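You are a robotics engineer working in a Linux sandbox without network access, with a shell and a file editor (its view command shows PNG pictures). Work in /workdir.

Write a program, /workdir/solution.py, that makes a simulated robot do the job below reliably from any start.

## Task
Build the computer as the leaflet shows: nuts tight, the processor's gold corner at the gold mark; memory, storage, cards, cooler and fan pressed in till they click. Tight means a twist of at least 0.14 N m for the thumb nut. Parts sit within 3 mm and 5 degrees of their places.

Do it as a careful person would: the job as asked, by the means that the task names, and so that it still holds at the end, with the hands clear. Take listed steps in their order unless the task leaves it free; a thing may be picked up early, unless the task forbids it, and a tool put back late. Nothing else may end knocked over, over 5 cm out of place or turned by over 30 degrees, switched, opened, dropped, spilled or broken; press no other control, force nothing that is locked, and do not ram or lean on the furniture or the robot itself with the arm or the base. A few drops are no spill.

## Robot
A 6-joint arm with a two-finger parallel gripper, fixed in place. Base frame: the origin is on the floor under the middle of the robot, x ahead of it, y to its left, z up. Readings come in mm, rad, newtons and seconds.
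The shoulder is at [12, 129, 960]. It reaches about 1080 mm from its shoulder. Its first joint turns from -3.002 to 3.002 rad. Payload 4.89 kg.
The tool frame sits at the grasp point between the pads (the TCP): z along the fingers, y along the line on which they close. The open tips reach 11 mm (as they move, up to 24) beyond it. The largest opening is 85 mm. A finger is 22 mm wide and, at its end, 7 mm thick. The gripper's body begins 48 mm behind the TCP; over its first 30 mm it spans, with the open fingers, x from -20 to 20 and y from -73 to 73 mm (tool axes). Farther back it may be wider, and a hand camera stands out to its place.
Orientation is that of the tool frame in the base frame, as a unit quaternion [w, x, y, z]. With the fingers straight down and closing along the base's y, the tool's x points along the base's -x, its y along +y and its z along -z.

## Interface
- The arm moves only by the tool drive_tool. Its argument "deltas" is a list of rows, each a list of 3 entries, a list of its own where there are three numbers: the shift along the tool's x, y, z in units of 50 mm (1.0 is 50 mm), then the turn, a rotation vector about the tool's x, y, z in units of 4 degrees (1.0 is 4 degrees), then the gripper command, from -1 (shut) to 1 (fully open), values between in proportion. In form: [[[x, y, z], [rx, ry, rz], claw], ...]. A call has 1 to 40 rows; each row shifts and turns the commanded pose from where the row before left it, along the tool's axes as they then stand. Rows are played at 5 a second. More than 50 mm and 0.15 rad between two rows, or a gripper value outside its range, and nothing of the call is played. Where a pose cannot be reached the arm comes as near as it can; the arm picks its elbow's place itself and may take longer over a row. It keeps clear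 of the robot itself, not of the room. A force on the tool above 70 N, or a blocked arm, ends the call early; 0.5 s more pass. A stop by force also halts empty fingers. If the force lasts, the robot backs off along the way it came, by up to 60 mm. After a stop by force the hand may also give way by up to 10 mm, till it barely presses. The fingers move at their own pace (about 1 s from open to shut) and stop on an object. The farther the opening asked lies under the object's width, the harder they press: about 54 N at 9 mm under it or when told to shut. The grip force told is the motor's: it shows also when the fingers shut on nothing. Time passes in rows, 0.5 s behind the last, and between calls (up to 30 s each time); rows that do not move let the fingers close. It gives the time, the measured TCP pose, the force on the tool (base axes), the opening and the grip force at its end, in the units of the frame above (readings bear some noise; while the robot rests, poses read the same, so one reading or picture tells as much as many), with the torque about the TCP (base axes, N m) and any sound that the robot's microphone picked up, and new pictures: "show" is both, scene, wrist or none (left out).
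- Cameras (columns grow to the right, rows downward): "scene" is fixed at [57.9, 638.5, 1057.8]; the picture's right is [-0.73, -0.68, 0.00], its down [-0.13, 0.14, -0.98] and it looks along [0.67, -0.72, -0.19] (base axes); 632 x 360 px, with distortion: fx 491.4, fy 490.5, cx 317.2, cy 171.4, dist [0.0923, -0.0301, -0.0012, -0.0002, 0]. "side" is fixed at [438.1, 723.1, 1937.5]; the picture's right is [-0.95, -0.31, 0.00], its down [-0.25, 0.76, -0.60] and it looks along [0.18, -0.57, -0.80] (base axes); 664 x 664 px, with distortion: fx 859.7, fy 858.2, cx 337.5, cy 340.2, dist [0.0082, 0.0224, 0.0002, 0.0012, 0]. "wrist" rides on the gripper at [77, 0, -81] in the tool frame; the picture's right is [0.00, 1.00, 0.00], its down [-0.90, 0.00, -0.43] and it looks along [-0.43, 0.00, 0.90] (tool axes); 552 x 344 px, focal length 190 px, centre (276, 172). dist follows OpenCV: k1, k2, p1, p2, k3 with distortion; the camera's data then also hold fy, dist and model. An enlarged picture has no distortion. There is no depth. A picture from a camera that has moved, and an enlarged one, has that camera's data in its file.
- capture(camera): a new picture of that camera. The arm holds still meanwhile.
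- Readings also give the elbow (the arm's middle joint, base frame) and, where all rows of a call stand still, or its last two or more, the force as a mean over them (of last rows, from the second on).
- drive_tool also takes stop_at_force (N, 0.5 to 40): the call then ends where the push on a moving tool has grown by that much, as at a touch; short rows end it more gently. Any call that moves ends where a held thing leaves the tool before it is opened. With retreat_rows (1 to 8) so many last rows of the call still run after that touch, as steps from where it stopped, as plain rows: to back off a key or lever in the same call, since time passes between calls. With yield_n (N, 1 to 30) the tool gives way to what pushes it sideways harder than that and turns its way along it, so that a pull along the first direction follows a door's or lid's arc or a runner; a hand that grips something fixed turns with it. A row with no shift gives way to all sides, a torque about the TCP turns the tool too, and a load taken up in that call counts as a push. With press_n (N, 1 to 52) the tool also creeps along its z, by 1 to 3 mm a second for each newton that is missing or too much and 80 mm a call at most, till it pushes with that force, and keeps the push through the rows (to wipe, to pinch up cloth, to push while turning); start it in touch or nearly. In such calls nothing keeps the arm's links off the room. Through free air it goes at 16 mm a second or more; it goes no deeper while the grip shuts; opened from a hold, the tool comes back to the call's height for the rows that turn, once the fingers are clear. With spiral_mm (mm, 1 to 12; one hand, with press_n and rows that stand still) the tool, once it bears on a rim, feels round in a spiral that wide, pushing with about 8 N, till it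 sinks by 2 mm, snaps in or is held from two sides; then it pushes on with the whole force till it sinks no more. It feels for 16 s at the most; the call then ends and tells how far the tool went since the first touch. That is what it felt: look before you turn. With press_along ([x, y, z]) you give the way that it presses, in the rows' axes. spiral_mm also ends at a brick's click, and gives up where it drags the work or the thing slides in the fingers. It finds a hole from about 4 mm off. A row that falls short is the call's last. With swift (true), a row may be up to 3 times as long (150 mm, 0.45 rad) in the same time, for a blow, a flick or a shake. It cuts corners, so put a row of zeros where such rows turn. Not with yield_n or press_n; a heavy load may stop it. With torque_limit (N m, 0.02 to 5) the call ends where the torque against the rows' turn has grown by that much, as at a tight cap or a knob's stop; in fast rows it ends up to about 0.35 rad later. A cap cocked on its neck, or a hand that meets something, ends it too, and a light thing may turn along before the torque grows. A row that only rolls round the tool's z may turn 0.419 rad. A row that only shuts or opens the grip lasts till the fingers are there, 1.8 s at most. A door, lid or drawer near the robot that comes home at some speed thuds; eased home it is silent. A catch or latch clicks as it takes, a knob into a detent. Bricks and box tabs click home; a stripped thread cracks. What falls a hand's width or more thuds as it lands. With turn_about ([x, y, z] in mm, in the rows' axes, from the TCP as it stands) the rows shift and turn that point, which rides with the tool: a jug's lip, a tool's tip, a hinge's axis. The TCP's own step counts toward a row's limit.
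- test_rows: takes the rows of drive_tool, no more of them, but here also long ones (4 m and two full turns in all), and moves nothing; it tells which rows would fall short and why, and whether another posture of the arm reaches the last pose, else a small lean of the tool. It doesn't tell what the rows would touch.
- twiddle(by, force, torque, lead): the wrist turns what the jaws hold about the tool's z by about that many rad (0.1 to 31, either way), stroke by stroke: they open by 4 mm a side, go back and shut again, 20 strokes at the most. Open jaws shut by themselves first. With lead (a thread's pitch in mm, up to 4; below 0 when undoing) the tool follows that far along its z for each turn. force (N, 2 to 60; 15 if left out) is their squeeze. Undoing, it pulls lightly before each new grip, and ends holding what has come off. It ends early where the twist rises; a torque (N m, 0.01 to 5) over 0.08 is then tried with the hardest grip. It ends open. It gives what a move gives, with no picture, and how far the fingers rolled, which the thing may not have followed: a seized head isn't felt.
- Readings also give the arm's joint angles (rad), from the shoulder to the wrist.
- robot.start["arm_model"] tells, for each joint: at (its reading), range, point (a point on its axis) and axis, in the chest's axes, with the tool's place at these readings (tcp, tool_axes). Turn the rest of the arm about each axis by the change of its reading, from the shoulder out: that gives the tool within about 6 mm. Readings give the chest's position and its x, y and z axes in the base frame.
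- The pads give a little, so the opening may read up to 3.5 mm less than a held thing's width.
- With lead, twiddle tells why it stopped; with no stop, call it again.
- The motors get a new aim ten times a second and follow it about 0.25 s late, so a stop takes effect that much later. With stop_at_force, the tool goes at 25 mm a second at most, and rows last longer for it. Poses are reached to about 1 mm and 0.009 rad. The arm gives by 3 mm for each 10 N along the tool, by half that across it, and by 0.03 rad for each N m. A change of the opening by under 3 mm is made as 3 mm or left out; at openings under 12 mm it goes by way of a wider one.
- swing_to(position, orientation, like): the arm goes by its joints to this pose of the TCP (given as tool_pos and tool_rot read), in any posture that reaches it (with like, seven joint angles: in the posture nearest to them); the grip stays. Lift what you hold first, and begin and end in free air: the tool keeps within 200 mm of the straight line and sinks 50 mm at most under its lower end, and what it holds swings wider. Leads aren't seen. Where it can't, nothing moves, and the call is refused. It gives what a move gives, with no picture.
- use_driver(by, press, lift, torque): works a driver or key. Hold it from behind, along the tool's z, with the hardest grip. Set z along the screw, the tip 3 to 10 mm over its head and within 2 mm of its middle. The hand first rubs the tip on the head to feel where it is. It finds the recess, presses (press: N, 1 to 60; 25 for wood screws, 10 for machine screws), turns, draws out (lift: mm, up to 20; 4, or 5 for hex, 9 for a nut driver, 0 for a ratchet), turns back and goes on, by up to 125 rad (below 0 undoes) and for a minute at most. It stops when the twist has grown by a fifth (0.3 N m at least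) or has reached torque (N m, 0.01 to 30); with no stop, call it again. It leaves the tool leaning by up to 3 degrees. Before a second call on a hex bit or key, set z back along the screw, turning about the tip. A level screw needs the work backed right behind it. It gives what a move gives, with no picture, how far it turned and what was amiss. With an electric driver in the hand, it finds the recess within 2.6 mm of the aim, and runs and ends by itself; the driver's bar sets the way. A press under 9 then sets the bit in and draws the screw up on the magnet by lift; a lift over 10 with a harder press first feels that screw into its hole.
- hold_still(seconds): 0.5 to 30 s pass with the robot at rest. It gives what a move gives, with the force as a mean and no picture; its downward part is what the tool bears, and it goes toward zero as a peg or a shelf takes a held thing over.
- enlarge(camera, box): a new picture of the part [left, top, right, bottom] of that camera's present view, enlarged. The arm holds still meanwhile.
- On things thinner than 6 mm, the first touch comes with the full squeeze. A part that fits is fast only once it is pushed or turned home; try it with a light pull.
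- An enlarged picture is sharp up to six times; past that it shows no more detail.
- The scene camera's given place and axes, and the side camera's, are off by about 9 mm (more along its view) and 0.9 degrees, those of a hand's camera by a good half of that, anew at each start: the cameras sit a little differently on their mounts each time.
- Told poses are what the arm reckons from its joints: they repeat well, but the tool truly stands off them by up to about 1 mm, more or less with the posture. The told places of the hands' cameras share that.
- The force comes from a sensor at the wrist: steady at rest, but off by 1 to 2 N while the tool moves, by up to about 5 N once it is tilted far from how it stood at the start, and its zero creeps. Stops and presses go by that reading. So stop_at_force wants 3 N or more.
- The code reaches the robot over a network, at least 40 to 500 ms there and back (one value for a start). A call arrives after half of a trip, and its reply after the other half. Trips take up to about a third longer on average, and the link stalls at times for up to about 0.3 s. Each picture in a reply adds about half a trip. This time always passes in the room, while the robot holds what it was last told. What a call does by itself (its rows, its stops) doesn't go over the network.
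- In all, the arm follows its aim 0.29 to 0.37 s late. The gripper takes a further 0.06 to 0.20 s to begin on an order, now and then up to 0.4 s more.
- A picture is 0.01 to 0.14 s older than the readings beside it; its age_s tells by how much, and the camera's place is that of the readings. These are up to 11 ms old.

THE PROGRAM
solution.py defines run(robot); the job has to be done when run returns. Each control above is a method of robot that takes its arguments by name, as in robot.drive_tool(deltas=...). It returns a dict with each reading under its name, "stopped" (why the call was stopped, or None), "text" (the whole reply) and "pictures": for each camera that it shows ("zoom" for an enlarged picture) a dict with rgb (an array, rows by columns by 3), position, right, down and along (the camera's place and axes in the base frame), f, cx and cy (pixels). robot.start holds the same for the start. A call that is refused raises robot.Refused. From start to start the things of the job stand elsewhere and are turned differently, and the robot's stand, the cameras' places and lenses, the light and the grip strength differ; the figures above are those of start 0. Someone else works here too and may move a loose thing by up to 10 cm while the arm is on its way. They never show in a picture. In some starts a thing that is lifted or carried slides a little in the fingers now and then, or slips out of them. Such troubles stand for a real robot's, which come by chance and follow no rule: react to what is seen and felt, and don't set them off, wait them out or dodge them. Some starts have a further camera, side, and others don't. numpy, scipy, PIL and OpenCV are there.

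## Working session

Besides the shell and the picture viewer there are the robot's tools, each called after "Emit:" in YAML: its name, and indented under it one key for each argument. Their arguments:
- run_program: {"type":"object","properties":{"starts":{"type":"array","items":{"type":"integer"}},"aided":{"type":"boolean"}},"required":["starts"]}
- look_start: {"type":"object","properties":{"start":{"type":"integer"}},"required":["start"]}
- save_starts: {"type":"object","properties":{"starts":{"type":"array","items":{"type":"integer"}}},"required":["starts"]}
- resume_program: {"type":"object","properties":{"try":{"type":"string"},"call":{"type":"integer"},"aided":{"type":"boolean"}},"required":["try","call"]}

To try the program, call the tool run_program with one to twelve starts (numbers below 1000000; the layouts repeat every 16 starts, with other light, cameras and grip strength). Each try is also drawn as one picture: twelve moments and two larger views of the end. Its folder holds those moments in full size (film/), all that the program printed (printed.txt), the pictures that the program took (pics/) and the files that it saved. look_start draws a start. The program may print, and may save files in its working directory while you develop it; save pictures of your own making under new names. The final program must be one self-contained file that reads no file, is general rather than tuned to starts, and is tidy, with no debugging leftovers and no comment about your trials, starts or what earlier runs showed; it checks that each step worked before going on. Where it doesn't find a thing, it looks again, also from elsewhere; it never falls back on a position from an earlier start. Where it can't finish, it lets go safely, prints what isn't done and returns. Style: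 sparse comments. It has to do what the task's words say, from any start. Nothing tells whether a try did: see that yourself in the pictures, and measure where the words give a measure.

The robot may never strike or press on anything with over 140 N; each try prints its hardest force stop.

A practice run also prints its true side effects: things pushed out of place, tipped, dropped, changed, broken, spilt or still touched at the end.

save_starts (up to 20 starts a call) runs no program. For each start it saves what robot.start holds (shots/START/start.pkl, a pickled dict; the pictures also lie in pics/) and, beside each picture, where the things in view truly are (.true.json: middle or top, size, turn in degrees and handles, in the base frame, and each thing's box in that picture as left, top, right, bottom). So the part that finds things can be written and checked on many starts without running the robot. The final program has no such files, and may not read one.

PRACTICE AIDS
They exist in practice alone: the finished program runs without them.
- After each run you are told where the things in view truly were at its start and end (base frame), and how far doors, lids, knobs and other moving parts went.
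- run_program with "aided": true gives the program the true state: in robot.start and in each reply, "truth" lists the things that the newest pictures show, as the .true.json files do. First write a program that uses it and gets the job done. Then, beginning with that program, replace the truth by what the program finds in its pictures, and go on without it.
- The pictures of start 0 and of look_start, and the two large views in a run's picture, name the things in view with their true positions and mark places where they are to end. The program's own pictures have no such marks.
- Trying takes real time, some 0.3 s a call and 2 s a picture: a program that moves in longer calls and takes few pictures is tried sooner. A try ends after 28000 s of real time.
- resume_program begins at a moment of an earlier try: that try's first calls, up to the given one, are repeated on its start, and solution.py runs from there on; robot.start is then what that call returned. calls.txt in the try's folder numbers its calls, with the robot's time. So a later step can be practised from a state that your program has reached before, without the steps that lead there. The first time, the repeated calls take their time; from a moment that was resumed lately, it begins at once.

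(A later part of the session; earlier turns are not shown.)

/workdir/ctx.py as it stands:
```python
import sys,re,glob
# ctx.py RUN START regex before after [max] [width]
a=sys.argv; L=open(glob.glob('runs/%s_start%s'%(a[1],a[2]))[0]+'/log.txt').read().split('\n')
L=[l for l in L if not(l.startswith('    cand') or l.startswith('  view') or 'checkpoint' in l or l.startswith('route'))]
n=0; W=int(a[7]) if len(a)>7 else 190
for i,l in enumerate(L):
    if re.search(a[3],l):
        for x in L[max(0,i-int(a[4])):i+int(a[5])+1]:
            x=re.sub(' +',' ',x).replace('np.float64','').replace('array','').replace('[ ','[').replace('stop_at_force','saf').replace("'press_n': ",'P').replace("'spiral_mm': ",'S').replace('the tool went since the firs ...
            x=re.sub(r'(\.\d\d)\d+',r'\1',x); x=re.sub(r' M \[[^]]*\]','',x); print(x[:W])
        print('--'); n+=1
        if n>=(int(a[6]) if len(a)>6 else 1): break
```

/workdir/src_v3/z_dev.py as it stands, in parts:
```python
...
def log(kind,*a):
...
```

Emit:
run_program:
  starts: [48,49,51,52,53,56,57,58,60,61,62,63]
  aided: true

```text
start 48: the program ran to its end; ended at 609 s after 379 calls; force stops 0; side effects: none; picture: runs/023_start48/film.png
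truly, at the start (base frame, mm): mainboard middle [851.0, 225.0, 756.0], turned -84.0 degrees; spacer middle [683.0, 170.0, 747.0], turned 102.0 degrees; spacer middle [683.0, 39.0, 747.0], turned -178.0 degrees; spacer middle [617.0, -120.0, 747.0], turned -132.0 degrees; spacer middle [641.0, -188.0, 747.0], turned 131.0 degrees; processor middle [652.0, 125.0, 754.0], turned -90.0 degrees; power supply middle [701.0, -425.0, 781.0], turned 13.0 degrees; drive middle [875.0, -455.0, 778.0], turned 0.0 degrees; thumb nut middle [665.0, -42.0, 747.0], turned -45.0 degrees; thumb nut middle [674.0, -130.0, 747.0], turned 15.0 degrees; thumb nut middle [657.0, -231.0, 747.0], turned -87.0 degrees; thumb nut middle [612.0, -261.0, 747.0], turned -29.0 degrees; storage module middle [609.0, -459.0, 747.0], turned -92.0 degrees; memory stick middle [789.0, -415.0, 761.0], turned 0.0 degrees; memory stick middle [829.0, -415.0, 761.0], turned 0.0 degrees; cooler middle [653.0, 321.0, 782.0], turned -112.0 degrees
truly, at the end (base frame, mm): mainboard middle [823.0, -56.0, 766.0], turned -90.0 degrees; spacer middle [683.0, 170.0, 747.0], turned 102.0 degrees; spacer middle [683.0, 39.0, 747.0], turned -178.0 degrees; spacer middle [617.0, -120.0, 747.0], turned -132.0 degrees; spacer middle [641.0, -188.0, 747.0], turned 131.0 degrees; processor middle [652.0, 125.0, 754.0], turned -90.0 degrees; power supply middle [701.0, -425.0, 781.0], turned 13.0 degrees; drive middle [823.0, -263.0, 785.0], turned 90.0 degrees; thumb nut middle [665.0, -42.0, 747.0], turned -45.0 degrees; thumb nut middle [674.0, -130.0, 747.0], turned 15.0 degrees; thumb nut middle [657.0, -231.0, 747.0], turned -87.0 degrees; thumb nut middle [612.0, -261.0, 747.0], turned -29.0 degrees; storage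 module middle [609.0, -459.0, 747.0], turned -92.0 degrees; memory stick middle [849.0, -106.0, 770.0], turned 90.0 degrees; memory stick middle [829.0, -415.0, 761.0], turned 0.0 degrees; cooler middle [653.0, 321.0, 782.0], turned -112.0 degrees

start 49: the program ran to its end; ended at 581 s after 321 calls; force stops 0; side effects: none; picture: runs/023_start49/film.png
truly, at the start (base frame, mm): mainboard middle [949.0, 264.0, 756.0], turned 112.0 degrees; spacer middle [625.0, 216.0, 747.0], turned 93.0 degrees; spacer middle [666.0, -30.0, 747.0], turned -171.0 degrees; spacer middle [624.0, -249.0, 747.0], turned -159.0 degrees; spacer middle [664.0, -70.0, 747.0], turned -49.0 degrees; processor middle [652.0, 125.0, 754.0], turned -90.0 degrees; power supply middle [684.0, -389.0, 781.0], turned -41.0 degrees; drive middle [875.0, -455.0, 778.0], turned 0.0 degrees; thumb nut middle [636.0, -133.0, 747.0], turned -15.0 degrees; thumb nut middle [624.0, -177.0, 747.0], turned -30.0 degrees; thumb nut middle [670.0, -221.0, 747.0], turned 167.0 degrees; thumb nut middle [583.0, -278.0, 747.0], turned 150.0 degrees; storage module middle [711.0, -518.0, 747.0], turned -119.0 degrees; memory stick middle [789.0, -415.0, 761.0], turned 0.0 degrees; memory stick middle [829.0, -415.0, 761.0], turned 0.0 degrees; cooler middle [656.0, 338.0, 782.0], turned -162.0 degrees
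truly, at the end (base frame, mm): mainboard middle [819.0, -57.0, 766.0], turned -89.0 degrees; spacer middle [625.0, 216.0, 747.0], turned 93.0 degrees; spacer middle [666.0, -30.0, 747.0], turned -171.0 degrees; spacer middle [624.0, -249.0, 747.0], turned -159.0 degrees; spacer middle [664.0, -70.0, 747.0], turned -49.0 degrees; processor middle [652.0, 125.0, 754.0], turned -90.0 degrees; power supply middle [684.0, -389.0, 781.0], turned -41.0 degrees; drive middle [825.0, -264.0, 793.0], turned 91.0 degrees; thumb nut middle [636.0, -133.0, 747.0], turned -15.0 degrees; thumb nut middle [624.0, -177.0, 747.0], turned -30.0 degrees; thumb nut middle [670.0, -221.0, 747.0], turned 167.0 degrees; thumb nut middle [583.0, -278.0, 747.0], turned 150.0 degrees; storage module middle [711.0, -518.0, 747.0], turned -119.0 degrees; memory stick middle [845.0, -107.0, 770.0], turned 90.0 degrees; memory stick middle [829.0, -415.0, 761.0], turned 0.0 degrees; cooler middle [656.0, 338.0, 782.0], turned -162.0 degrees

start 51: the program ran to its end; ended at 568 s after 312 calls; force stops 0; side effects: none; picture: runs/023_start51/film.png
truly, at the start (base frame, mm): mainboard middle [943.0, 159.0, 756.0], turned -95.0 degrees; spacer middle [579.0, -179.0, 747.0], turned 114.0 degrees; spacer middle [623.0, -489.0, 747.0], turned -14.0 degrees; spacer middle [593.0, -226.0, 747.0], turned 129.0 degrees; spacer middle [530.0, -132.0, 747.0], turned -128.0 degrees; processor middle [602.0, 25.0, 754.0], turned -90.0 degrees; power supply middle [637.0, -608.0, 781.0], turned 74.0 degrees; drive middle [825.0, -555.0, 778.0], turned 0.0 degrees; thumb nut middle [550.0, -253.0, 747.0], turned -147.0 degrees; thumb nut middle [632.0, -190.0, 747.0],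 turned -101.0 degrees; thumb nut middle [562.0, -402.0, 747.0], turned 81.0 degrees; thumb nut middle [574.0, -316.0, 747.0], turned 39.0 degrees; storage module middle [654.0, -446.0, 747.0], turned 1.0 degrees; memory stick middle [739.0, -515.0, 761.0], turned 0.0 degrees; memory stick middle [779.0, -515.0, 761.0], turned 0.0 degrees; cooler middle [687.0, 180.0, 782.0], turned -8.0 degrees
truly, at the end (base frame, mm): mainboard middle [771.0, -156.0, 766.0], turned -90.0 degrees; spacer middle [579.0, -179.0, 747.0], turned 114.0 degrees; spacer middle [623.0, -489.0, 747.0], turned -14.0 degrees; spacer middle [593.0, -226.0, 747.0], turned 129.0 degrees; spacer middle [530.0, -132.0, 747.0], turned -128.0 degrees; processor middle [602.0, 25.0, 754.0], turned -90.0 degrees; power supply middle [637.0, -608.0, 781.0], turned 74.0 degrees; drive middle [771.0, -363.0, 785.0], turned 90.0 degrees; thumb nut middle [550.0, -253.0, 747.0], turned -147.0 degrees; thumb nut middle [632.0, -190.0, 747.0], turned -101.0 degrees; thumb nut middle [562.0, -402.0, 747.0], turned 81.0 degrees; thumb nut middle [574.0, -316.0, 747.0], turned 39.0 degrees; storage module middle [654.0, -446.0, 747.0], turned 1.0 degrees; memory stick middle [798.0, -208.0, 774.0], turned 90.0 degrees; memory stick middle [779.0, -515.0, 761.0], turned 0.0 degrees; cooler middle [687.0, 180.0, 782.0], turned -8.0 degrees

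start 52: the program ran to its end; ended at 657 s after 356 calls; force stops 0; side effects: none; picture: runs/023_start52/film.png
truly, at the start (base frame, mm): mainboard middle [917.0, 259.0, 756.0], turned -93.0 degrees; spacer middle [668.0, 33.0, 747.0], turned -122.0 degrees; spacer middle [1018.0, 26.0, 747.0], turned -126.0 degrees; spacer middle [752.0, -268.0, 747.0], turned 91.0 degrees; spacer middle [707.0, 117.0, 747.0], turned 154.0 degrees; processor middle [702.0, 175.0, 754.0], turned -90.0 degrees; power supply middle [779.0, -369.0, 781.0], turned 3.0 degrees; drive middle [925.0, -405.0, 778.0], turned 0.0 degrees; thumb nut middle [678.0, -20.0, 747.0], turned 154.0 degrees; thumb nut middle [725.0, -100.0, 747.0], turned -153.0 degrees; thumb nut middle [708.0, -219.0, 747.0], turned 134.0 degrees; thumb nut middle [640.0, -188.0, 747.0], turned 179.0 degrees; storage module middle [697.0, -374.0, 747.0], turned -74.0 degrees; memory stick middle [839.0, -365.0, 761.0], turned 0.0 degrees; memory stick middle [879.0, -365.0, 761.0], turned 0.0 degrees; cooler middle [702.0, 377.0, 782.0], turned -57.0 degrees
truly, at the end (base frame, mm): mainboard middle [872.0, -6.0, 766.0], turned -90.0 degrees; spacer middle [668.0, 33.0, 747.0], turned -122.0 degrees; spacer middle [1018.0, 26.0, 747.0], turned -126.0 degrees; spacer middle [752.0, -268.0, 747.0], turned 91.0 degrees; spacer middle [707.0, 117.0, 747.0], turned 154.0 degrees; processor middle [702.0, 175.0, 754.0], turned -90.0 degrees; power supply middle [863.0, 239.0, 781.0], turned 90.0 degrees; drive middle [872.0, -213.0, 785.0], turned 90.0 degrees; thumb nut middle [678.0, -20.0, 747.0], turned 154.0 degrees; thumb nut middle [725.0, -100.0, 747.0], turned -153.0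 degrees; thumb nut middle [708.0, -219.0, 747.0], turned 134.0 degrees; thumb nut middle [640.0, -188.0, 747.0], turned 179.0 degrees; storage module middle [697.0, -374.0, 747.0], turned -74.0 degrees; memory stick middle [898.0, -56.0, 770.0], turned 90.0 degrees; memory stick middle [879.0, -365.0, 761.0], turned 0.0 degrees; cooler middle [702.0, 377.0, 782.0], turned -57.0 degrees

start 53: the program ran to its end; ended at 566 s after 355 calls; force stops 0; side effects: none; picture: runs/023_start53/film.png
truly, at the start (base frame, mm): mainboard middle [795.0, 224.0, 756.0], turned -178.0 degrees; spacer middle [868.0, -128.0, 747.0], turned 163.0 degrees; spacer middle [527.0, -166.0, 747.0], turned -37.0 degrees; spacer middle [535.0, -66.0, 747.0], turned 18.0 degrees; spacer middle [575.0, -276.0, 747.0], turned 103.0 degrees; processor middle [552.0, 75.0, 754.0], turned -90.0 degrees; power supply middle [635.0, -432.0, 781.0], turned 0.0 degrees; drive middle [775.0, -505.0, 778.0], turned 0.0 degrees; thumb nut middle [550.0, -110.0, 747.0], turned -146.0 degrees; thumb nut middle [538.0, -208.0, 747.0], turned -114.0 degrees; thumb nut middle [546.0, -357.0, 747.0], turned 174.0 degrees; thumb nut middle [525.0, -433.0, 747.0], turned -131.0 degrees; storage module middle [557.0, -556.0, 747.0], turned 155.0 degrees; memory stick middle [689.0, -465.0, 761.0], turned 0.0 degrees; memory stick middle [729.0, -465.0, 761.0], turned 0.0 degrees; cooler middle [513.0, 170.0, 782.0], turned 96.0 degrees
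truly, at the end (base frame, mm): mainboard middle [724.0, -104.0, 766.0], turned -90.0 degrees; spacer middle [868.0, -128.0, 747.0], turned 163.0 degrees; spacer middle [527.0, -166.0, 747.0], turned -37.0 degrees; spacer middle [535.0, -66.0, 747.0], turned 18.0 degrees; spacer middle [575.0, -276.0, 747.0], turned 103.0 degrees; processor middle [552.0, 75.0, 754.0], turned -90.0 degrees; power supply middle [698.0, 141.0, 781.0], turned 90.0 degrees; drive middle [724.0, -313.0, 785.0], turned 90.0 degrees; thumb nut middle [550.0, -110.0, 747.0], turned -146.0 degrees; thumb nut middle [538.0, -208.0, 747.0], turned -114.0 degrees; thumb nut middle [546.0, -357.0, 747.0], turned 174.0 degrees; thumb nut middle [525.0, -433.0, 747.0], turned -131.0 degrees; storage module middle [557.0, -556.0, 747.0], turned 155.0 degrees; memory stick middle [750.0, -154.0, 770.0], turned 90.0 degrees; memory stick middle [729.0, -465.0, 761.0], turned 0.0 degrees; cooler middle [513.0, 170.0, 782.0], turned 96.0 degrees

start 56: the program ran to its end; ended at 485 s after 297 calls; force stops 0; side effects: none; picture: runs/023_start56/film.png
truly, at the start (base frame, mm): mainboard middle [824.0, 144.0, 756.0], turned 176.0 degrees; spacer middle [563.0, -167.0, 747.0], turned -69.0 degrees; spacer middle [542.0, -131.0, 747.0], turned 96.0 degrees; spacer middle [624.0, 138.0, 747.0], turned 40.0 degrees; spacer middle [553.0, -357.0, 747.0], turned -95.0 degrees; processor middle [552.0, 25.0, 754.0], turned -90.0 degrees; power supply middle [624.0, -494.0, 781.0], turned -169.0 degrees; drive middle [775.0, -555.0, 778.0], turned 0.0 degrees; thumb nut middle [530.0, -207.0, 747.0], turned 0.0 degrees; thumb nut middle [523.0, -264.0, 747.0], turned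 166.0 degrees; thumb nut middle [490.0, -323.0, 747.0], turned -108.0 degrees; thumb nut middle [527.0, -466.0, 747.0], turned 1.0 degrees; storage module middle [561.0, -633.0, 747.0], turned 149.0 degrees; memory stick middle [689.0, -515.0, 761.0], turned 0.0 degrees; memory stick middle [729.0, -515.0, 761.0], turned 0.0 degrees; cooler middle [545.0, 254.0, 782.0], turned 122.0 degrees
truly, at the end (base frame, mm): mainboard middle [723.0, -156.0, 766.0], turned -90.0 degrees; spacer middle [563.0, -167.0, 747.0], turned -69.0 degrees; spacer middle [542.0, -131.0, 747.0], turned 96.0 degrees; spacer middle [624.0, 138.0, 747.0], turned 40.0 degrees; spacer middle [553.0, -357.0, 747.0], turned -95.0 degrees; processor middle [552.0, 25.0, 754.0], turned -90.0 degrees; power supply middle [624.0, -494.0, 781.0], turned -169.0 degrees; drive middle [775.0, -555.0, 778.0], turned 0.0 degrees; thumb nut middle [530.0, -207.0, 747.0], turned 0.0 degrees; thumb nut middle [523.0, -264.0, 747.0], turned 166.0 degrees; thumb nut middle [490.0, -323.0, 747.0], turned -108.0 degrees; thumb nut middle [527.0, -466.0, 747.0], turned 1.0 degrees; storage module middle [561.0, -633.0, 747.0], turned 149.0 degrees; memory stick middle [749.0, -206.0, 770.0], turned 90.0 degrees; memory stick middle [729.0, -515.0, 761.0], turned 0.0 degrees; cooler middle [545.0, 254.0, 782.0], turned 122.0 degrees

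start 57: the program ran to its end; ended at 616 s after 370 calls; force stops 0; side effects: none; picture: runs/023_start57/film.png
truly, at the start (base frame, mm): mainboard middle [859.0, 116.0, 756.0], turned 11.0 degrees; spacer middle [581.0, -52.0, 747.0], turned 68.0 degrees; spacer middle [623.0, -345.0, 747.0], turned 46.0 degrees; spacer middle [683.0, 109.0, 747.0], turned -27.0 degrees; spacer middle [639.0, -401.0, 747.0], turned -62.0 degrees; processor middle [652.0, 25.0, 754.0], turned -90.0 degrees; power supply middle [707.0, -530.0, 781.0], turned 0.0 degrees; drive middle [875.0, -555.0, 778.0], turned 0.0 degrees; thumb nut middle [629.0, -143.0, 747.0], turned -173.0 degrees; thumb nut middle [594.0, -249.0, 747.0], turned -174.0 degrees; thumb nut middle [639.0, -270.0, 747.0], turned -128.0 degrees; thumb nut middle [679.0, -327.0, 747.0], turned 152.0 degrees; storage module middle [630.0, -566.0, 747.0], turned -79.0 degrees; memory stick middle [789.0, -515.0, 761.0], turned 0.0 degrees; memory stick middle [829.0, -515.0, 761.0], turned 0.0 degrees; cooler middle [662.0, 199.0, 793.0], turned -84.0 degrees
truly, at the end (base frame, mm): mainboard middle [822.0, -154.0, 766.0], turned -90.0 degrees; spacer middle [581.0, -52.0, 747.0], turned 68.0 degrees; spacer middle [623.0, -345.0, 747.0], turned 46.0 degrees; spacer middle [683.0, 109.0, 747.0], turned -27.0 degrees; spacer middle [639.0, -401.0, 747.0], turned -62.0 degrees; processor middle [652.0, 25.0, 754.0], turned -90.0 degrees; power supply middle [707.0, -530.0, 781.0], turned 0.0 degrees; drive middle [822.0, -363.0, 785.0], turned 90.0 degrees; thumb nut middle [629.0, -143.0, 747.0], turned -173.0 degrees; thumb nut middle [594.0, -249.0, 747.0], turned -174.0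 degrees; thumb nut middle [639.0, -270.0, 747.0], turned -128.0 degrees; thumb nut middle [679.0, -327.0, 747.0], turned 152.0 degrees; storage module middle [630.0, -566.0, 747.0], turned -79.0 degrees; memory stick middle [848.0, -204.0, 770.0], turned 90.0 degrees; memory stick middle [829.0, -515.0, 761.0], turned 0.0 degrees; cooler middle [662.0, 199.0, 793.0], turned -84.0 degrees

start 58: the program ran to its end; ended at 608 s after 348 calls; force stops 0; side effects: none; picture: runs/023_start58/film.png
truly, at the start (base frame, mm): mainboard middle [760.0, 324.0, 756.0], turned 101.0 degrees; spacer middle [482.0, 328.0, 747.0], turned 73.0 degrees; spacer middle [549.0, -58.0, 747.0], turned 31.0 degrees; spacer middle [510.0, -350.0, 747.0], turned 158.0 degrees; spacer middle [564.0, 45.0, 747.0], turned 25.0 degrees; processor middle [552.0, 175.0, 754.0], turned -90.0 degrees; power supply middle [606.0, -382.0, 781.0], turned -3.0 degrees; drive middle [775.0, -405.0, 778.0], turned 0.0 degrees; thumb nut middle [547.0, -180.0, 747.0], turned -179.0 degrees; thumb nut middle [505.0, -60.0, 747.0], turned -81.0 degrees; thumb nut middle [556.0, -115.0, 747.0], turned -116.0 degrees; thumb nut middle [616.0, -262.0, 747.0], turned 152.0 degrees; storage module middle [518.0, -452.0, 747.0], turned 76.0 degrees; memory stick middle [689.0, -365.0, 761.0], turned 0.0 degrees; memory stick middle [729.0, -365.0, 761.0], turned 0.0 degrees; cooler middle [564.0, 369.0, 782.0], turned -166.0 degrees
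truly, at the end (base frame, mm): mainboard middle [721.0, -6.0, 766.0], turned -90.0 degrees; spacer middle [482.0, 328.0, 747.0], turned 73.0 degrees; spacer middle [549.0, -58.0, 747.0], turned 31.0 degrees; spacer middle [510.0, -350.0, 747.0], turned 158.0 degrees; spacer middle [564.0, 45.0, 747.0], turned 25.0 degrees; processor middle [552.0, 175.0, 754.0], turned -90.0 degrees; power supply middle [606.0, -382.0, 781.0], turned -3.0 degrees; drive middle [723.0, -213.0, 785.0], turned 90.0 degrees; thumb nut middle [547.0, -180.0, 747.0], turned -179.0 degrees; thumb nut middle [505.0, -60.0, 747.0], turned -81.0 degrees; thumb nut middle [556.0, -115.0, 747.0], turned -116.0 degrees; thumb nut middle [616.0, -262.0, 747.0], turned 152.0 degrees; storage module middle [518.0, -452.0, 747.0], turned 76.0 degrees; memory stick middle [747.0, -56.0, 770.0], turned 91.0 degrees; memory stick middle [729.0, -365.0, 761.0], turned 0.0 degrees; cooler middle [564.0, 369.0, 782.0], turned -166.0 degrees

start 60: the program ran to its end; ended at 571 s after 334 calls; force stops 0; side effects: none; picture: runs/023_start60/film.png
truly, at the start (base frame, mm): mainboard middle [738.0, -246.0, 756.0], turned 50.0 degrees; spacer middle [461.0, -166.0, 747.0], turned -10.0 degrees; spacer middle [369.0, -332.0, 747.0], turned 128.0 degrees; spacer middle [298.0, -600.0, 747.0], turned 167.0 degrees; spacer middle [267.0, -383.0, 747.0], turned 68.0 degrees; processor middle [514.0, -196.0, 754.0], turned -135.0 degrees; power supply middle [114.0, -607.0, 781.0], turned -42.0 degrees; drive middle [262.0, -764.0, 778.0], turned -45.0 degrees; thumb nut middle [299.0, -416.0, 747.0], turned 16.0 degrees; thumb nut middle [237.0, -502.0, 747.0], turned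 113.0 degrees; thumb nut middle [229.0, -452.0, 747.0], turned -138.0 degrees; thumb nut middle [218.0, -548.0, 747.0], turned 9.0 degrees; storage module middle [208.0, -821.0, 747.0], turned 139.0 degrees; memory stick middle [229.0, -674.0, 761.0], turned -45.0 degrees; memory stick middle [257.0, -703.0, 761.0], turned -45.0 degrees; cooler middle [662.0, -44.0, 782.0], turned 154.0 degrees
truly, at the end (base frame, mm): mainboard middle [506.0, -444.0, 766.0], turned -135.0 degrees; spacer middle [461.0, -166.0, 747.0], turned -10.0 degrees; spacer middle [369.0, -332.0, 747.0], turned 128.0 degrees; spacer middle [298.0, -600.0, 747.0], turned 167.0 degrees; spacer middle [267.0, -383.0, 747.0], turned 68.0 degrees; processor middle [514.0, -196.0, 754.0], turned -135.0 degrees; power supply middle [114.0, -607.0, 781.0], turned -42.0 degrees; drive middle [360.0, -591.0, 785.0], turned 45.0 degrees; thumb nut middle [299.0, -416.0, 747.0], turned 16.0 degrees; thumb nut middle [237.0, -502.0, 747.0], turned 113.0 degrees; thumb nut middle [229.0, -452.0, 747.0], turned -138.0 degrees; thumb nut middle [218.0, -548.0, 747.0], turned 9.0 degrees; storage module middle [208.0, -821.0, 747.0], turned 139.0 degrees; memory stick middle [489.0, -498.0, 770.0], turned 45.0 degrees; memory stick middle [257.0, -703.0, 761.0], turned -45.0 degrees; cooler middle [662.0, -44.0, 782.0], turned 154.0 degrees

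start 61: the program ran to its end; ended at 618 s after 358 calls; force stops 0; side effects: none; picture: runs/023_start61/film.png
truly, at the start (base frame, mm): mainboard middle [924.0, 149.0, 756.0], turned -95.0 degrees; spacer middle [837.0, 338.0, 747.0], turned -152.0 degrees; spacer middle [661.0, 23.0, 747.0], turned 68.0 degrees; spacer middle [653.0, -390.0, 747.0], turned 37.0 degrees; spacer middle [721.0, 14.0, 747.0], turned -35.0 degrees; processor middle [702.0, 75.0, 754.0], turned -90.0 degrees; power supply middle [756.0, -489.0, 781.0], turned 3.0 degrees; drive middle [925.0, -505.0, 778.0], turned 0.0 degrees; thumb nut middle [706.0, -169.0, 747.0], turned 115.0 degrees; thumb nut middle [728.0, -364.0, 747.0], turned 85.0 degrees; thumb nut middle [705.0, -236.0, 747.0], turned -136.0 degrees; thumb nut middle [646.0, -305.0, 747.0], turned -98.0 degrees; storage module middle [685.0, -499.0, 747.0], turned -73.0 degrees; memory stick middle [839.0, -465.0, 761.0], turned 0.0 degrees; memory stick middle [879.0, -465.0, 761.0], turned 0.0 degrees; cooler middle [685.0, 314.0, 782.0], turned 171.0 degrees
truly, at the end (base frame, mm): mainboard middle [872.0, -105.0, 766.0], turned -90.0 degrees; spacer middle [837.0, 338.0, 747.0], turned -152.0 degrees; spacer middle [661.0, 23.0, 747.0], turned 68.0 degrees; spacer middle [653.0, -390.0, 747.0], turned 37.0 degrees; spacer middle [721.0, 14.0, 747.0], turned -35.0 degrees; processor middle [702.0, 75.0, 754.0], turned -90.0 degrees; power supply middle [756.0, -489.0, 781.0], turned 3.0 degrees; drive middle [872.0, -313.0, 785.0], turned 90.0 degrees; thumb nut middle [706.0, -169.0, 747.0], turned 115.0 degrees; thumb nut middle [728.0, -364.0, 747.0], turned 85.0 degrees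; thumb nut middle [705.0, -236.0, 747.0], turned -136.0 degrees; thumb nut middle [646.0, -305.0, 747.0], turned -98.0 degrees; storage module middle [685.0, -499.0, 747.0], turned -73.0 degrees; memory stick middle [898.0, -155.0, 770.0], turned 90.0 degrees; memory stick middle [879.0, -465.0, 761.0], turned 0.0 degrees; cooler middle [685.0, 314.0, 782.0], turned 171.0 degrees

start 62: the program ran to its end; ended at 589 s after 361 calls; force stops 0; side effects: none; picture: runs/023_start62/film.png
truly, at the start (base frame, mm): mainboard middle [938.0, 255.0, 756.0], turned -16.0 degrees; spacer middle [636.0, 58.0, 747.0], turned 129.0 degrees; spacer middle [634.0, 15.0, 747.0], turned -14.0 degrees; spacer middle [628.0, -88.0, 747.0], turned -77.0 degrees; spacer middle [784.0, 90.0, 747.0], turned -87.0 degrees; processor middle [652.0, 125.0, 754.0], turned -90.0 degrees; power supply middle [705.0, -428.0, 781.0], turned 3.0 degrees; drive middle [875.0, -455.0, 778.0], turned 0.0 degrees; thumb nut middle [652.0, -53.0, 747.0], turned -175.0 degrees; thumb nut middle [635.0, -217.0, 747.0], turned -27.0 degrees; thumb nut middle [680.0, -247.0, 747.0], turned 71.0 degrees; thumb nut middle [636.0, -285.0, 747.0], turned -81.0 degrees; storage module middle [620.0, -397.0, 747.0], turned -161.0 degrees; memory stick middle [789.0, -415.0, 761.0], turned 0.0 degrees; memory stick middle [829.0, -415.0, 761.0], turned 0.0 degrees; cooler middle [722.0, 346.0, 793.0], turned -93.0 degrees
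truly, at the end (base frame, mm): mainboard middle [823.0, -56.0, 766.0], turned -90.0 degrees; spacer middle [636.0, 58.0, 747.0], turned 129.0 degrees; spacer middle [634.0, 15.0, 747.0], turned -14.0 degrees; spacer middle [628.0, -88.0, 747.0], turned -77.0 degrees; spacer middle [784.0, 90.0, 747.0], turned -87.0 degrees; processor middle [652.0, 125.0, 754.0], turned -90.0 degrees; power supply middle [705.0, -428.0, 781.0], turned 3.0 degrees; drive middle [823.0, -263.0, 785.0], turned 90.0 degrees; thumb nut middle [652.0, -53.0, 747.0], turned -175.0 degrees; thumb nut middle [635.0, -217.0, 747.0], turned -27.0 degrees; thumb nut middle [680.0, -247.0, 747.0], turned 71.0 degrees; thumb nut middle [636.0, -285.0, 747.0], turned -81.0 degrees; storage module middle [620.0, -397.0, 747.0], turned -161.0 degrees; memory stick middle [849.0, -106.0, 770.0], turned 90.0 degrees; memory stick middle [829.0, -415.0, 761.0], turned 0.0 degrees; cooler middle [722.0, 346.0, 793.0], turned -93.0 degrees

start 63: the program ran to its end; ended at 596 s after 316 calls; force stops 0; side effects: none; picture: runs/023_start63/film.png
truly, at the start (base frame, mm): mainboard middle [833.0, 211.0, 756.0], turned -86.0 degrees; spacer middle [618.0, 60.0, 747.0], turned -176.0 degrees; spacer middle [586.0, 168.0, 747.0], turned 136.0 degrees; spacer middle [632.0, 104.0, 747.0], turned -87.0 degrees; spacer middle [678.0, 39.0, 747.0], turned -164.0 degrees; processor middle [552.0, 75.0, 754.0], turned -90.0 degrees; power supply middle [605.0, -561.0, 781.0], turned 6.0 degrees; drive middle [775.0, -505.0, 778.0], turned 0.0 degrees; thumb nut middle [557.0, -87.0, 747.0], turned -124.0 degrees; thumb nut middle [548.0, -297.0, 747.0], turned -88.0 degrees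; thumb nut middle [564.0, -346.0, 747.0], turned 39.0 degrees; thumb nut middle [518.0, -350.0, 747.0], turned -7.0 degrees; storage module middle [581.0, -419.0, 747.0], turned -136.0 degrees; memory stick middle [689.0, -465.0, 761.0], turned 0.0 degrees; memory stick middle [729.0, -465.0, 761.0], turned 0.0 degrees; cooler middle [520.0, 308.0, 782.0], turned -11.0 degrees
truly, at the end (base frame, mm): mainboard middle [722.0, -105.0, 766.0], turned -90.0 degrees; spacer middle [618.0, 60.0, 747.0], turned -176.0 degrees; spacer middle [586.0, 168.0, 747.0], turned 136.0 degrees; spacer middle [632.0, 104.0, 747.0], turned -87.0 degrees; spacer middle [678.0, 39.0, 747.0], turned -164.0 degrees; processor middle [552.0, 75.0, 754.0], turned -90.0 degrees; power supply middle [605.0, -561.0, 781.0], turned 6.0 degrees; drive middle [722.0, -314.0, 785.0], turned 90.0 degrees; thumb nut middle [557.0, -87.0, 747.0], turned -124.0 degrees; thumb nut middle [548.0, -297.0, 747.0], turned -88.0 degrees; thumb nut middle [564.0, -346.0, 747.0], turned 39.0 degrees; thumb nut middle [518.0, -350.0, 747.0], turned -7.0 degrees; storage module middle [581.0, -419.0, 747.0], turned -136.0 degrees; memory stick middle [748.0, -155.0, 770.0], turned 90.0 degrees; memory stick middle [729.0, -465.0, 761.0], turned 0.0 degrees; cooler middle [520.0, 308.0, 782.0], turned -11.0 degrees
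```

```bash
cd /workdir && cat > tri.py <<'F'
import sys,glob,re
def nums(s): return [float(x) for x in re.findall(r'-?\d+\.?\d*',s)]
def trials(batch):
  for run in sorted(glob.glob('runs/%s_start*'%batch)):
    t=None; out=[]; held=''
    for l in open(run+'/log.txt'):
        l=l.rstrip()
        if l.startswith('held'): held=l
        if l.startswith('FAILED'): print(run[-2:],l[:150])
        if l.startswith('TRIAL'):
            m=re.match(r'TRIAL (.*) (\d) lean (\S+) pre (\S+) off \[(.*?)\] idle \[(.*?)\] (.*)',l)
            t=dict(run=run[-2:],name=m[1],k=int(m[2]),lean=float(m[3]),pre=float(m[4]),off=nums(m[5]),idle=nums(m[6]),grip=m[7],pecks=[],held=held,click=''); out.append(t)
        if t is None: continue
        if l.startswith('PECK'): t['pecks'].append(nums(l))
        for w in('END','LEVEL','DOWN','HOME'):
            if l.startswith(w+' '): t[w]=nums(l)
        if l.startswith('EARLY'): t['click']='EARLY'
    yield from out
if __name__=='__main__':
  T=list(trials(sys.argv[1]))
  for name in sys.argv[2].split(','):
    for t in T:
        if t['name'].startswith(name):
            p=t['pecks']; e=t.get('END'); d=t.get('DOWN')
            print(t['run'],t['name'][:3],t['k'],'n%d'%len(p),'y%.1f'%(p[-1][2]+t['off'][1]),'h',' '.join('%.1f'%q[3] for q in p[-3:]),e and 'e%d x%.1f'%(e[0],e[1]+t['off'][0]),d and 'D %.1f %.1f %.1f r%d %d %d F%.0f %.0f %.0f'%tuple(d[:9]),'SLID'*('SLID' in t['held']),t['click'],'HOME' in t and 'H%.1f c%d'%(t['HOME'][2],t['HOME'][-1]) or '')
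F
python3 tri.py 023 memory
```

```text
56 FAILED drive Lost('it slipped from the fingers')
63 FAILED graphics card Lost('it slipped from the fingers')
48 mem 0 n1 y0.1 h 2.0 e-1 x1.5 D 1.1 0.5 6.5 r1 -2 0 F0 1 2   
48 mem 1 n1 y0.2 h 2.4 e-1 x1.3 D 1.3 0.4 6.7 r0 0 3 F1 1 2   
48 mem 2 n1 y0.1 h 2.5 e-1 x1.2 D 1.2 0.3 5.8 r0 -2 1 F1 1 2   
48 mem 3 n2 y0.2 h 5.8 2.4 e-1 x1.7 D 1.5 0.5 5.9 r-2 -2 -8 F-0 1 1   
48 mem 4 n1 y-0.3 h 3.0 e-1 x1.9 D 1.6 -0.0 6.0 r3 -4 -10 F0 1 2   
48 mem 5 n1 y0.4 h 4.7 e-1 x-0.3 D 0.0 0.4 6.3 r5 0 -2 F1 1 1   H-0.8 c1
49 mem 0 n1 y0.7 h 2.5 e-1 x0.9 D 1.0 0.6 5.9 r2 0 0 F1 0 1   
49 mem 1 n1 y-0.0 h 5.5 e-1 x-0.8 D 0.7 0.5 6.2 r0 -7 0 F1 1 0   
49 mem 2 n1 y0.4 h 5.4 e-1 x-1.1 D -1.1 -0.0 6.7 r-1 5 -4 F1 1 1   
49 mem 3 n1 y0.5 h 5.3 e-1 x1.0 D 1.0 0.5 5.8 r4 0 0 F2 0 -0   
49 mem 4 n2 y0.7 h 6.2 5.3 e-1 x-0.7 D 0.9 0.6 5.7 r4 -8 5 F1 0 -0   
49 mem 5 n1 y0.3 h 2.3 e-1 x1.1 D 1.3 0.6 5.4 r2 1 -3 F0 0 0   H0.4 c1
51 mem 0 n1 y0.7 h 2.0 e-1 x1.1 D 1.0 0.9 4.8 r1 -4 2 F0 1 2   
51 mem 1 n1 y1.0 h 2.9 e-1 x1.7 D 1.9 1.2 5.6 r3 0 3 F-0 -0 0   
51 mem 2 n1 y0.7 h 4.6 e-1 x0.9 D 1.1 1.0 5.5 r0 -8 -3 F0 0 -0   
51 mem 3 n1 y0.4 h 2.9 e-1 x1.5 D 1.5 0.6 4.8 r-2 -4 2 F-0 1 0   
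51 mem 4 n1 y0.8 h 4.5 e-1 x0.2 D 1.3 1.1 5.6 r7 -2 -1 F3 2 1   
51 mem 5 n2 y0.8 h 6.9 5.2 e-1 x-1.2 D -2.0 -0.1 6.6 r5 7 -5 F0 0 0   H2.5 c0
52 mem 0 n1 y-0.0 h 2.5 e-1 x-1.2 D -1.2 0.4 5.2 r-4 5 0 F1 0 1   
52 mem 1 n1 y1.0 h 3.1 e-1 x-0.0 D 0.4 0.9 5.9 r3 -7 -7 F-0 -1 0   
52 mem 2 n1 y0.1 h 5.0 e-1 x-2.6 D -2.7 -0.4 6.1 r0 4 0 F1 -0 1   
52 mem 3 n1 y0.7 h 3.2 e-1 x0.2 D 0.1 1.0 5.1 r-4 -2 2 F0 0 -1   
52 mem 4 n1 y-1.6 h 4.1 e-1 x-1.8 D -2.8 -1.3 5.3 r0 1 -2 F-0 -3 2   
52 mem 5 n1 y-0.6 h 5.3 e-1 x-1.7 D -1.1 0.3 5.8 r0 -2 -3 F-0 1 1   H-0.0 c1
53 mem 0 n1 y-0.2 h 2.2 e-1 x-1.7 D -1.8 -0.6 5.3 r1 -3 -4 F0 -1 -0   
53 mem 1 n2 y0.3 h 9.4 1.9 e-1 x-0.1 D 0.4 0.5 4.4 r-3 -4 -3 F2 -1 2   
53 mem 2 n1 y-0.7 h 2.2 e-1 x6.8 D 14.0 -0.8 5.2 r-4 -31 -3 F-1 -0 1   
53 mem 3 n1 y-0.5 h 3.4 e-1 x-0.9 D -1.2 -0.1 5.2 r-2 -5 1 F1 0 1   
53 mem 4 n1 y-0.5 h 4.2 e-1 x-2.0 D -2.9 -0.1 5.8 r1 4 -3 F1 -0 1   
53 mem 5 n1 y-0.2 h 1.9 e-1 x0.6 D 0.4 -0.4 4.4 r1 0 -2 F1 -1 -1   H0.9 c1
56 mem 0 n1 y-0.1 h 3.6 e-1 x-0.8 D -0.3 0.1 4.8 r0 -8 3 F0 1 -0   
56 mem 1 n1 y0.6 h 2.2 e-1 x0.8 D 1.7 1.0 4.7 r3 -4 4 F1 0 2   
56 mem 2 n1 y0.8 h 2.4 e-1 x1.1 D 0.8 0.3 4.3 r0 -10 1 F-0 0 1   
56 mem 3 n1 y-0.1 h 2.2 e-1 x-0.1 D -0.3 0.1 4.6 r-5 -12 -7 F0 0 -0   
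56 mem 4 n1 y0.3 h 2.5 e-1 x1.4 D 1.5 -0.2 5.4 r1 -9 0 F0 0 -1   
56 mem 5 n3 y-0.2 h 6.5 7.0 5.2 e-1 x-1.3 D -1.0 0.2 5.2 r-6 -13 -1 F0 -0 1   H-1.8 c1
57 mem 0 n1 y-0.1 h 3.0 e-1 x-0.6 D -0.5 -0.0 5.4 r6 -5 -3 F0 -0 1   
57 mem 1 n1 y0.5 h 2.5 e-1 x0.0 D -0.0 0.5 5.3 r0 -5 0 F0 -0 0   
57 mem 2 n1 y0.0 h 2.9 e-1 x1.5 D 1.1 -0.3 5.7 r1 -5 -2 F0 -1 0   
57 mem 3 n1 y0.2 h 2.4 e-1 x-0.3 D -0.3 -0.1 4.7 r2 -1 1 F-0 -1 -0   
57 mem 4 n1 y-0.1 h 1.8 e-1 x-0.1 D 0.1 -0.3 5.1 r-5 -3 0 F0 -1 1   
57 mem 5 n1 y0.2 h 5.1 e-1 x-1.3 D -0.2 -0.2 5.2 r-5 6 -9 F4 0 -1   H-0.4 c1
58 mem 0 n1 y0.5 h 5.2 e-1 x0.1 D 0.0 0.8 6.0 r-3 -1 3 F0 0 0   
58 mem 1 n1 y1.2 h 2.7 e-1 x0.2 D 0.6 0.9 5.5 r5 2 -8 F1 0 1   
58 mem 2 n1 y0.2 h 5.5 e-1 x0.0 D 0.2 0.8 5.9 r4 0 1 F3 1 1   
58 mem 3 n1 y1.2 h 3.6 e-1 x0.6 D 0.6 2.0 5.1 r2 0 -4 F0 0 -0   
58 mem 4 n2 y0.5 h 6.5 2.6 e-1 x0.3 D 0.3 0.9 5.2 r-2 4 0 F2 0 -1   
58 mem 5 n2 y0.9 h 5.7 2.3 e-1 x0.8 D 0.8 1.0 5.4 r-3 -9 11 F-0 1 2   H0.8 c1
60 mem 0 n2 y0.2 h 5.6 2.3 e-1 x1.3 D 1.2 0.6 5.4 r-1 -4 1 F1 -0 2   
60 mem 1 n2 y0.9 h 6.8 4.5 e-1 x1.7 D 0.9 1.3 5.8 r1 0 5 F-1 -1 1   
60 mem 2 n1 y0.5 h 2.8 e-1 x0.9 D 0.9 0.4 6.3 r2 -1 -3 F1 0 2   
60 mem 3 n2 y0.3 h 6.3 2.8 e-1 x1.2 D 1.2 0.5 5.8 r0 -7 0 F-0 0 1   
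60 mem 4 n1 y1.2 h 3.4 e-1 x1.8 D -0.0 0.9 5.4 r0 3 0 F-1 -1 2   
60 mem 5 n1 y0.1 h 5.0 e-1 x-0.9 D -0.7 0.6 6.5 r1 -1 -6 F2 -0 1   H0.3 c1
61 mem 0 n1 y0.3 h 2.8 e-1 x0.1 D -0.0 -0.2 5.9 r5 0 1 F-0 -0 2   
61 mem 1 n1 y-0.4 h 2.3 e-1 x0.3 D 0.1 -0.5 6.3 r0 -4 -6 F-1 -0 2   
61 mem 2 n1 y-0.0 h 2.4 e-1 x0.2 D 0.1 -0.4 5.4 r-4 -5 2 F-1 -1 2   
61 mem 3 n3 y-0.1 h 5.7 6.0 2.1 e-1 x0.9 D 0.5 -0.7 5.2 r-1 -4 4 F1 -2 1   
61 mem 4 n1 y-0.4 h 2.8 e-1 x0.7 D 0.1 -0.5 5.4 r3 3 3 F-1 -0 2   
61 mem 5 n1 y0.0 h 2.7 e-1 x0.7 D 0.8 -0.3 6.4 r0 -1 0 F1 -0 1   H0.1 c1
62 mem 0 n1 y-0.1 h 2.3 e-1 x0.0 D -0.2 0.0 5.9 r5 -4 3 F-0 0 1   
62 mem 1 n1 y0.7 h 4.5 e-1 x-2.8 D -2.0 -0.1 6.0 r1 5 0 F-0 1 1   
62 mem 2 n1 y-0.5 h 2.7 e-1 x0.4 D -0.1 -0.3 6.0 r1 1 -1 F-0 1 2   
62 mem 3 n1 y-0.4 h 2.3 e-1 x-0.1 D -0.1 0.2 6.1 r0 -2 -3 F-1 -0 1   
62 mem 4 n2 y0.4 h 5.7 1.6 e-1 x-0.5 D -1.2 0.2 6.0 r3 1 0 F-2 -0 2   
62 mem 5 n1 y-0.3 h 2.4 e-1 x0.7 D 0.7 -0.5 6.3 r3 -5 4 F-1 0 2   H-0.7 c1
63 mem 0 n1 y-0.5 h 3.0 e-1 x1.3 D 1.6 -0.3 6.5 r-2 -2 -1 F-0 -1 2   
63 mem 1 n1 y-0.3 h 2.2 e-1 x0.8 D 0.7 0.1 6.3 r0 -1 5 F-0 -0 2   
63 mem 2 n1 y-0.4 h 3.0 e-1 x0.4 D 0.4 -0.2 6.2 r0 -1 -7 F0 -0 2   
63 mem 3 n1 y0.0 h 5.4 e-1 x-2.5 D -1.2 0.4 6.5 r-2 -5 9 F2 0 2   
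63 mem 4 n1 y-0.0 h 2.3 e-1 x0.2 D 0.1 0.2 5.9 r0 -3 -7 F1 -1 2   
63 mem 5 n1 y0.6 h 2.7 e-1 x0.0 D 0.2 0.0 6.6 r-1 5 1 F-0 -1 1   H-0.7 c1
```

```bash
cd /workdir && python3 ctx.py 023 48 "TRIAL memory stick 1 5" 0 16 1 190; python3 ctx.py 023 51 "TRIAL memory stick 1 5" 0 20 1 190; python3 ctx.py 023 53 "TRIAL memory stick 1 2" 0 12 1 190
```

```text
TRIAL memory stick 1 5 lean 1 pre 0.5 off [-0.4 0.5 -2.9] idle [0.3 0. 0. ] ([0, 0, 30], [0.0, 0.0, -1.0], 'y')
 #115 199.1 n2 at [852. -106.9 808.4] e [0.1 -0. -1.5] [5 2 0] F [-0.2 -0.1 -0.5] w 6.1 g 68 
 #116 201.2 n7 at [851.3 -107.1 805.4] e [-0.6 -0.2 2. ] [5 2 2] F [-0.5 0.1 0.8] w 6.1 g 69 {'saf': 3.5} stopped in row 7: touch
PECK 0.0 [2.3 -0.1 4.69]
 #117 203.4 n9 at [848.7 -106.9 805.9] e [2.8 -0. -0.2] [5 -6 0] F [0.6 0.4 -0.2] w 6.1 g 68 {'saf': 3.5} stopped in row 7: touch
END -1 [0.08 0.22 4.68]
 #118 204.9 n4 at [851.3 -107.2 804.3] e [0.7 -0.3 1.9] [5 0 0] F [1.4 0.5 3.4] w 6.1 g 68 
LEVEL [0.29 -0.08 6.42] [0.29 -0.08 6.45] [1.4 0.5 3.4] [0.01 0.05 -0.01]
 #119 206.4 n5 at [851.4 -107.2 804.2] e [0.8 -0.3 5.8] [5 0 0] F [1.1 0.7 1.3] w 6.1 g 69 {'saf': 3.5} stopped in row 4: touch
DOWN [0. 0.4 6.3 5.4 -0.3 -2.9] [0.8 0.7 1.3] [0.04 0.05 0.01] caught 0
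 #120 208.2 n5 at [851.2 -107.4 802.4] e [0.7 -0.6 0.2] [7 -4 0] F [-0.3 1.9 14.4] w 6.1 g 68 {P20.0} 
 #121 209.9 n5 at [851.6 -106.9 797.1] e [0.5 0.3 -5.3] [-4 0 0] F [-2.8 2.4 28.3] w 6.1 g 68 {P35.0} heard: snap
 #122 211.9 n6 at [851.3 -106.6 797.1] e [0. -0. 0.] [0 -4 2] F [6.3 -0.6 0.8] w 6.1 g 68 {P1.0} 
HOME [0.3 0.9 -0.8 3.4 -8.3 -0.9] caught 1
 #123 213.8 n2 at [851.3 -106.6 797. ] e [0. 0. -0.1] [0 0 0] F [0.5 -0. 0.3] w 10.9 g 0 
 #124 215.0 n2 at [851.1 -106.8 837.5] e [-1.2 -0. 0.4] [2 8 0] F [0.4 0.4 -0.2] w 10.9 g 0 
START network card
--
TRIAL memory stick 1 5 lean 1 pre 0.5 off [1.8 -0.7 4. ] idle [0.4 0.1 1.1] ([0, 0, 30], [0.0, 0.0, -1.0], 'y')
 #108 223.2 n2 at [798.4 -207.5 808.8] e [-0.5 -0.2 -0. ] [1 0 5] F [0. 0.1 0.1] w 6.1 g 52 
 #109 224.9 n7 at [798.8 -207.5 806.6] e [-0. -0.2 4.3] [1 2 3] F [0.5 -0.4 1. ] w 6.1 g 52 {'saf': 3.5} stopped in row 5: touch
PECK 0.0 [2.83 -0.31 6.9 ]
 #110 226.2 n2 at [799.4 -207. 808.7] e [0.5 -0.3 -0.1] [1 0 5] F [0. -0.5 -0.1] w 6.1 g 52 
 #111 228.2 n7 at [799.1 -206.5 804.7] e [0.3 0.2 2.4] [3 6 -9] F [-0.5 0.2 0.9] w 6.1 g 52 {'saf': 3.5} stopped in row 7: touch
PECK 0.6 [2.95 1.54 5.25]
 #112 230.9 n9 at [793.1 -206.2 806.7] e [0.2 0.5 1.1] [3 4 -7] F [0.3 -0.6 -0.1] w 6.1 g 52 {'saf': 3.5} 
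END -1 [-2.96 1.73 7.12]
 #113 232.7 n5 at [794.6 -207. 803.6] e [0.1 -0.3 2.2] [5 6 -9] F [-0.3 0.8 2.8] w 6.1 g 52 
LEVEL [-3.64 1.15 7.05] [-3.65 -0.04 6.3 ] [-0.3 0.8 2.8] [-0.08 0.15 -0.01]
 #114 234.1 n5 at [794.6 -206.9 803.5] e [0.1 -0.2 6.1] [5 8 -9] F [0.7 0.5 1.1] w 6.1 g 52 {'saf': 3.5} stopped in row 4: touch
DOWN [-2. -0.1 6.6 5.2 7.9 -5.2] [0.3 0.4 0. ] [-0.04 0.01 0.02] caught 0
 #115 235.9 n5 at [795.5 -206.3 799.7] e [1. 0.4 -1.5] [5 12 -3] F [-0.1 2. 13.5] w 6.1 g 52 {P21.1} 
 #116 237.8 n5 at [795.4 -206.4 799.6] e [-0. -0.3 -0.1] [2 -8 0] F [-5.5 4.3 32. ] w 6.1 g 52 {P36.1} 
 #117 239.6 n5 at [795.4 -206.3 799.4] e [0.9 -0.5 -0.2] [-2 -4 0] F [-8.7 5. 51.4] w 6.1 g 52 {P52.0} 
 #118 240.8 n2 at [795.3 -206.1 799.3] e [1.3 -0.5 -0.1] [-4 -8 0] F [-2.2 3.3 50. ] w 6.1 g 52 {P52.0} 
 #119 243.5 n9 at [792.8 -204.6 799.4] e [-2.1 1. 0.1] [2 8 -4] F [-0.3 -1.2 2.5] w 6.1 g 52 {P2.1} 
HOME [-3.4 2.1 2.5 3.2 -0.1 -3.2] caught 0
 #120 244.9 n2 at [792.8 -204.3 799. ] e [0. 0.3 -0.4] [0 0 0] F [-0.3 -0.5 0.9] w 10.9 g 0 
 #121 246.2 n2 at [792.7 -204.4 839.2] e [-0.2 0.4 -0.2] [0 0 0] F [-0.3 -1.1 0.4] w 10.9 g 0 
--
TRIAL memory stick 1 2 lean 1 pre 1 off [1.6 -0.2 -4.7] idle [0.9 -0.7 -1.3] ([0, 0, 30], [0.0, 0.0, -1.0], 'y')
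 #96 201.0 n2 at [749.5 -154.6 809.6] e [-2.3 -0.1 -1.2] [4 17 3] F [-7. 2.4 -2.9] w 6.0 g 49 
 #97 202.2 n2 at [749.4 -154.7 809.9] e [-2.4 -0.2 -0.9] [4 13 1] F [-13. 2.8 -3.4] w 6.0 g 49 
 #98 203.3 n2 at [750. -154.4 811.9] e [-1.8 0.1 1.1] [-2 1 -1] F [-17. 1.1 -0.4] w 6.0 g 50 
 #99 205.7 n8 at [757.6 -154.8 805.9] e [5.8 -0.3 1.6] [-4 -31 1] F [-0.1 -0.3 0. ] w 6.0 g 49 {'saf': 3.5} 
PECK 0.0 [10.35 -0.51 2.16]
 #100 208.1 n9 at [752.4 -154.8 805.7] e [6.6 -0.4 1.2] [-4 -31 1] F [0.4 -0.2 -0.3] w 6.0 g 49 {'saf': 3.5} 
END -1 [5.15 -0.56 1.96]
 #101 210.4 n8 at [761.6 -154.7 804.3] e [6.5 -0.2 1.8] [-5 -29 1] F [0.1 -0.7 -0.6] w 6.0 g 50 
LEVEL [12.02 -0.38 3.55] [11.96 -0.26 7.31] [0.1 -0.7 -0.6] [0.09 0.01 -0.01]
 #102 211.7 n5 at [761.9 -155. 804.1] e [6.8 -0.5 5.6] [-5 -31 1] F [0.2 -0.8 0. ] w 6.0 g 49 {'saf': 3.5} stopped in row 4: touch
DOWN [14. -0.8 5.2 -4.4 -31.4 -3.8] [-0.7 -0.1 1.3] [0.1 -0.01 0.02] caught 0
 #103 213.1 n3 at [762. -154.8 813. ] e [6.9 -0.3 1.4] [-5 -31 1] F [0. -0.6 -0.9] w 6.0 g 49 
--
```

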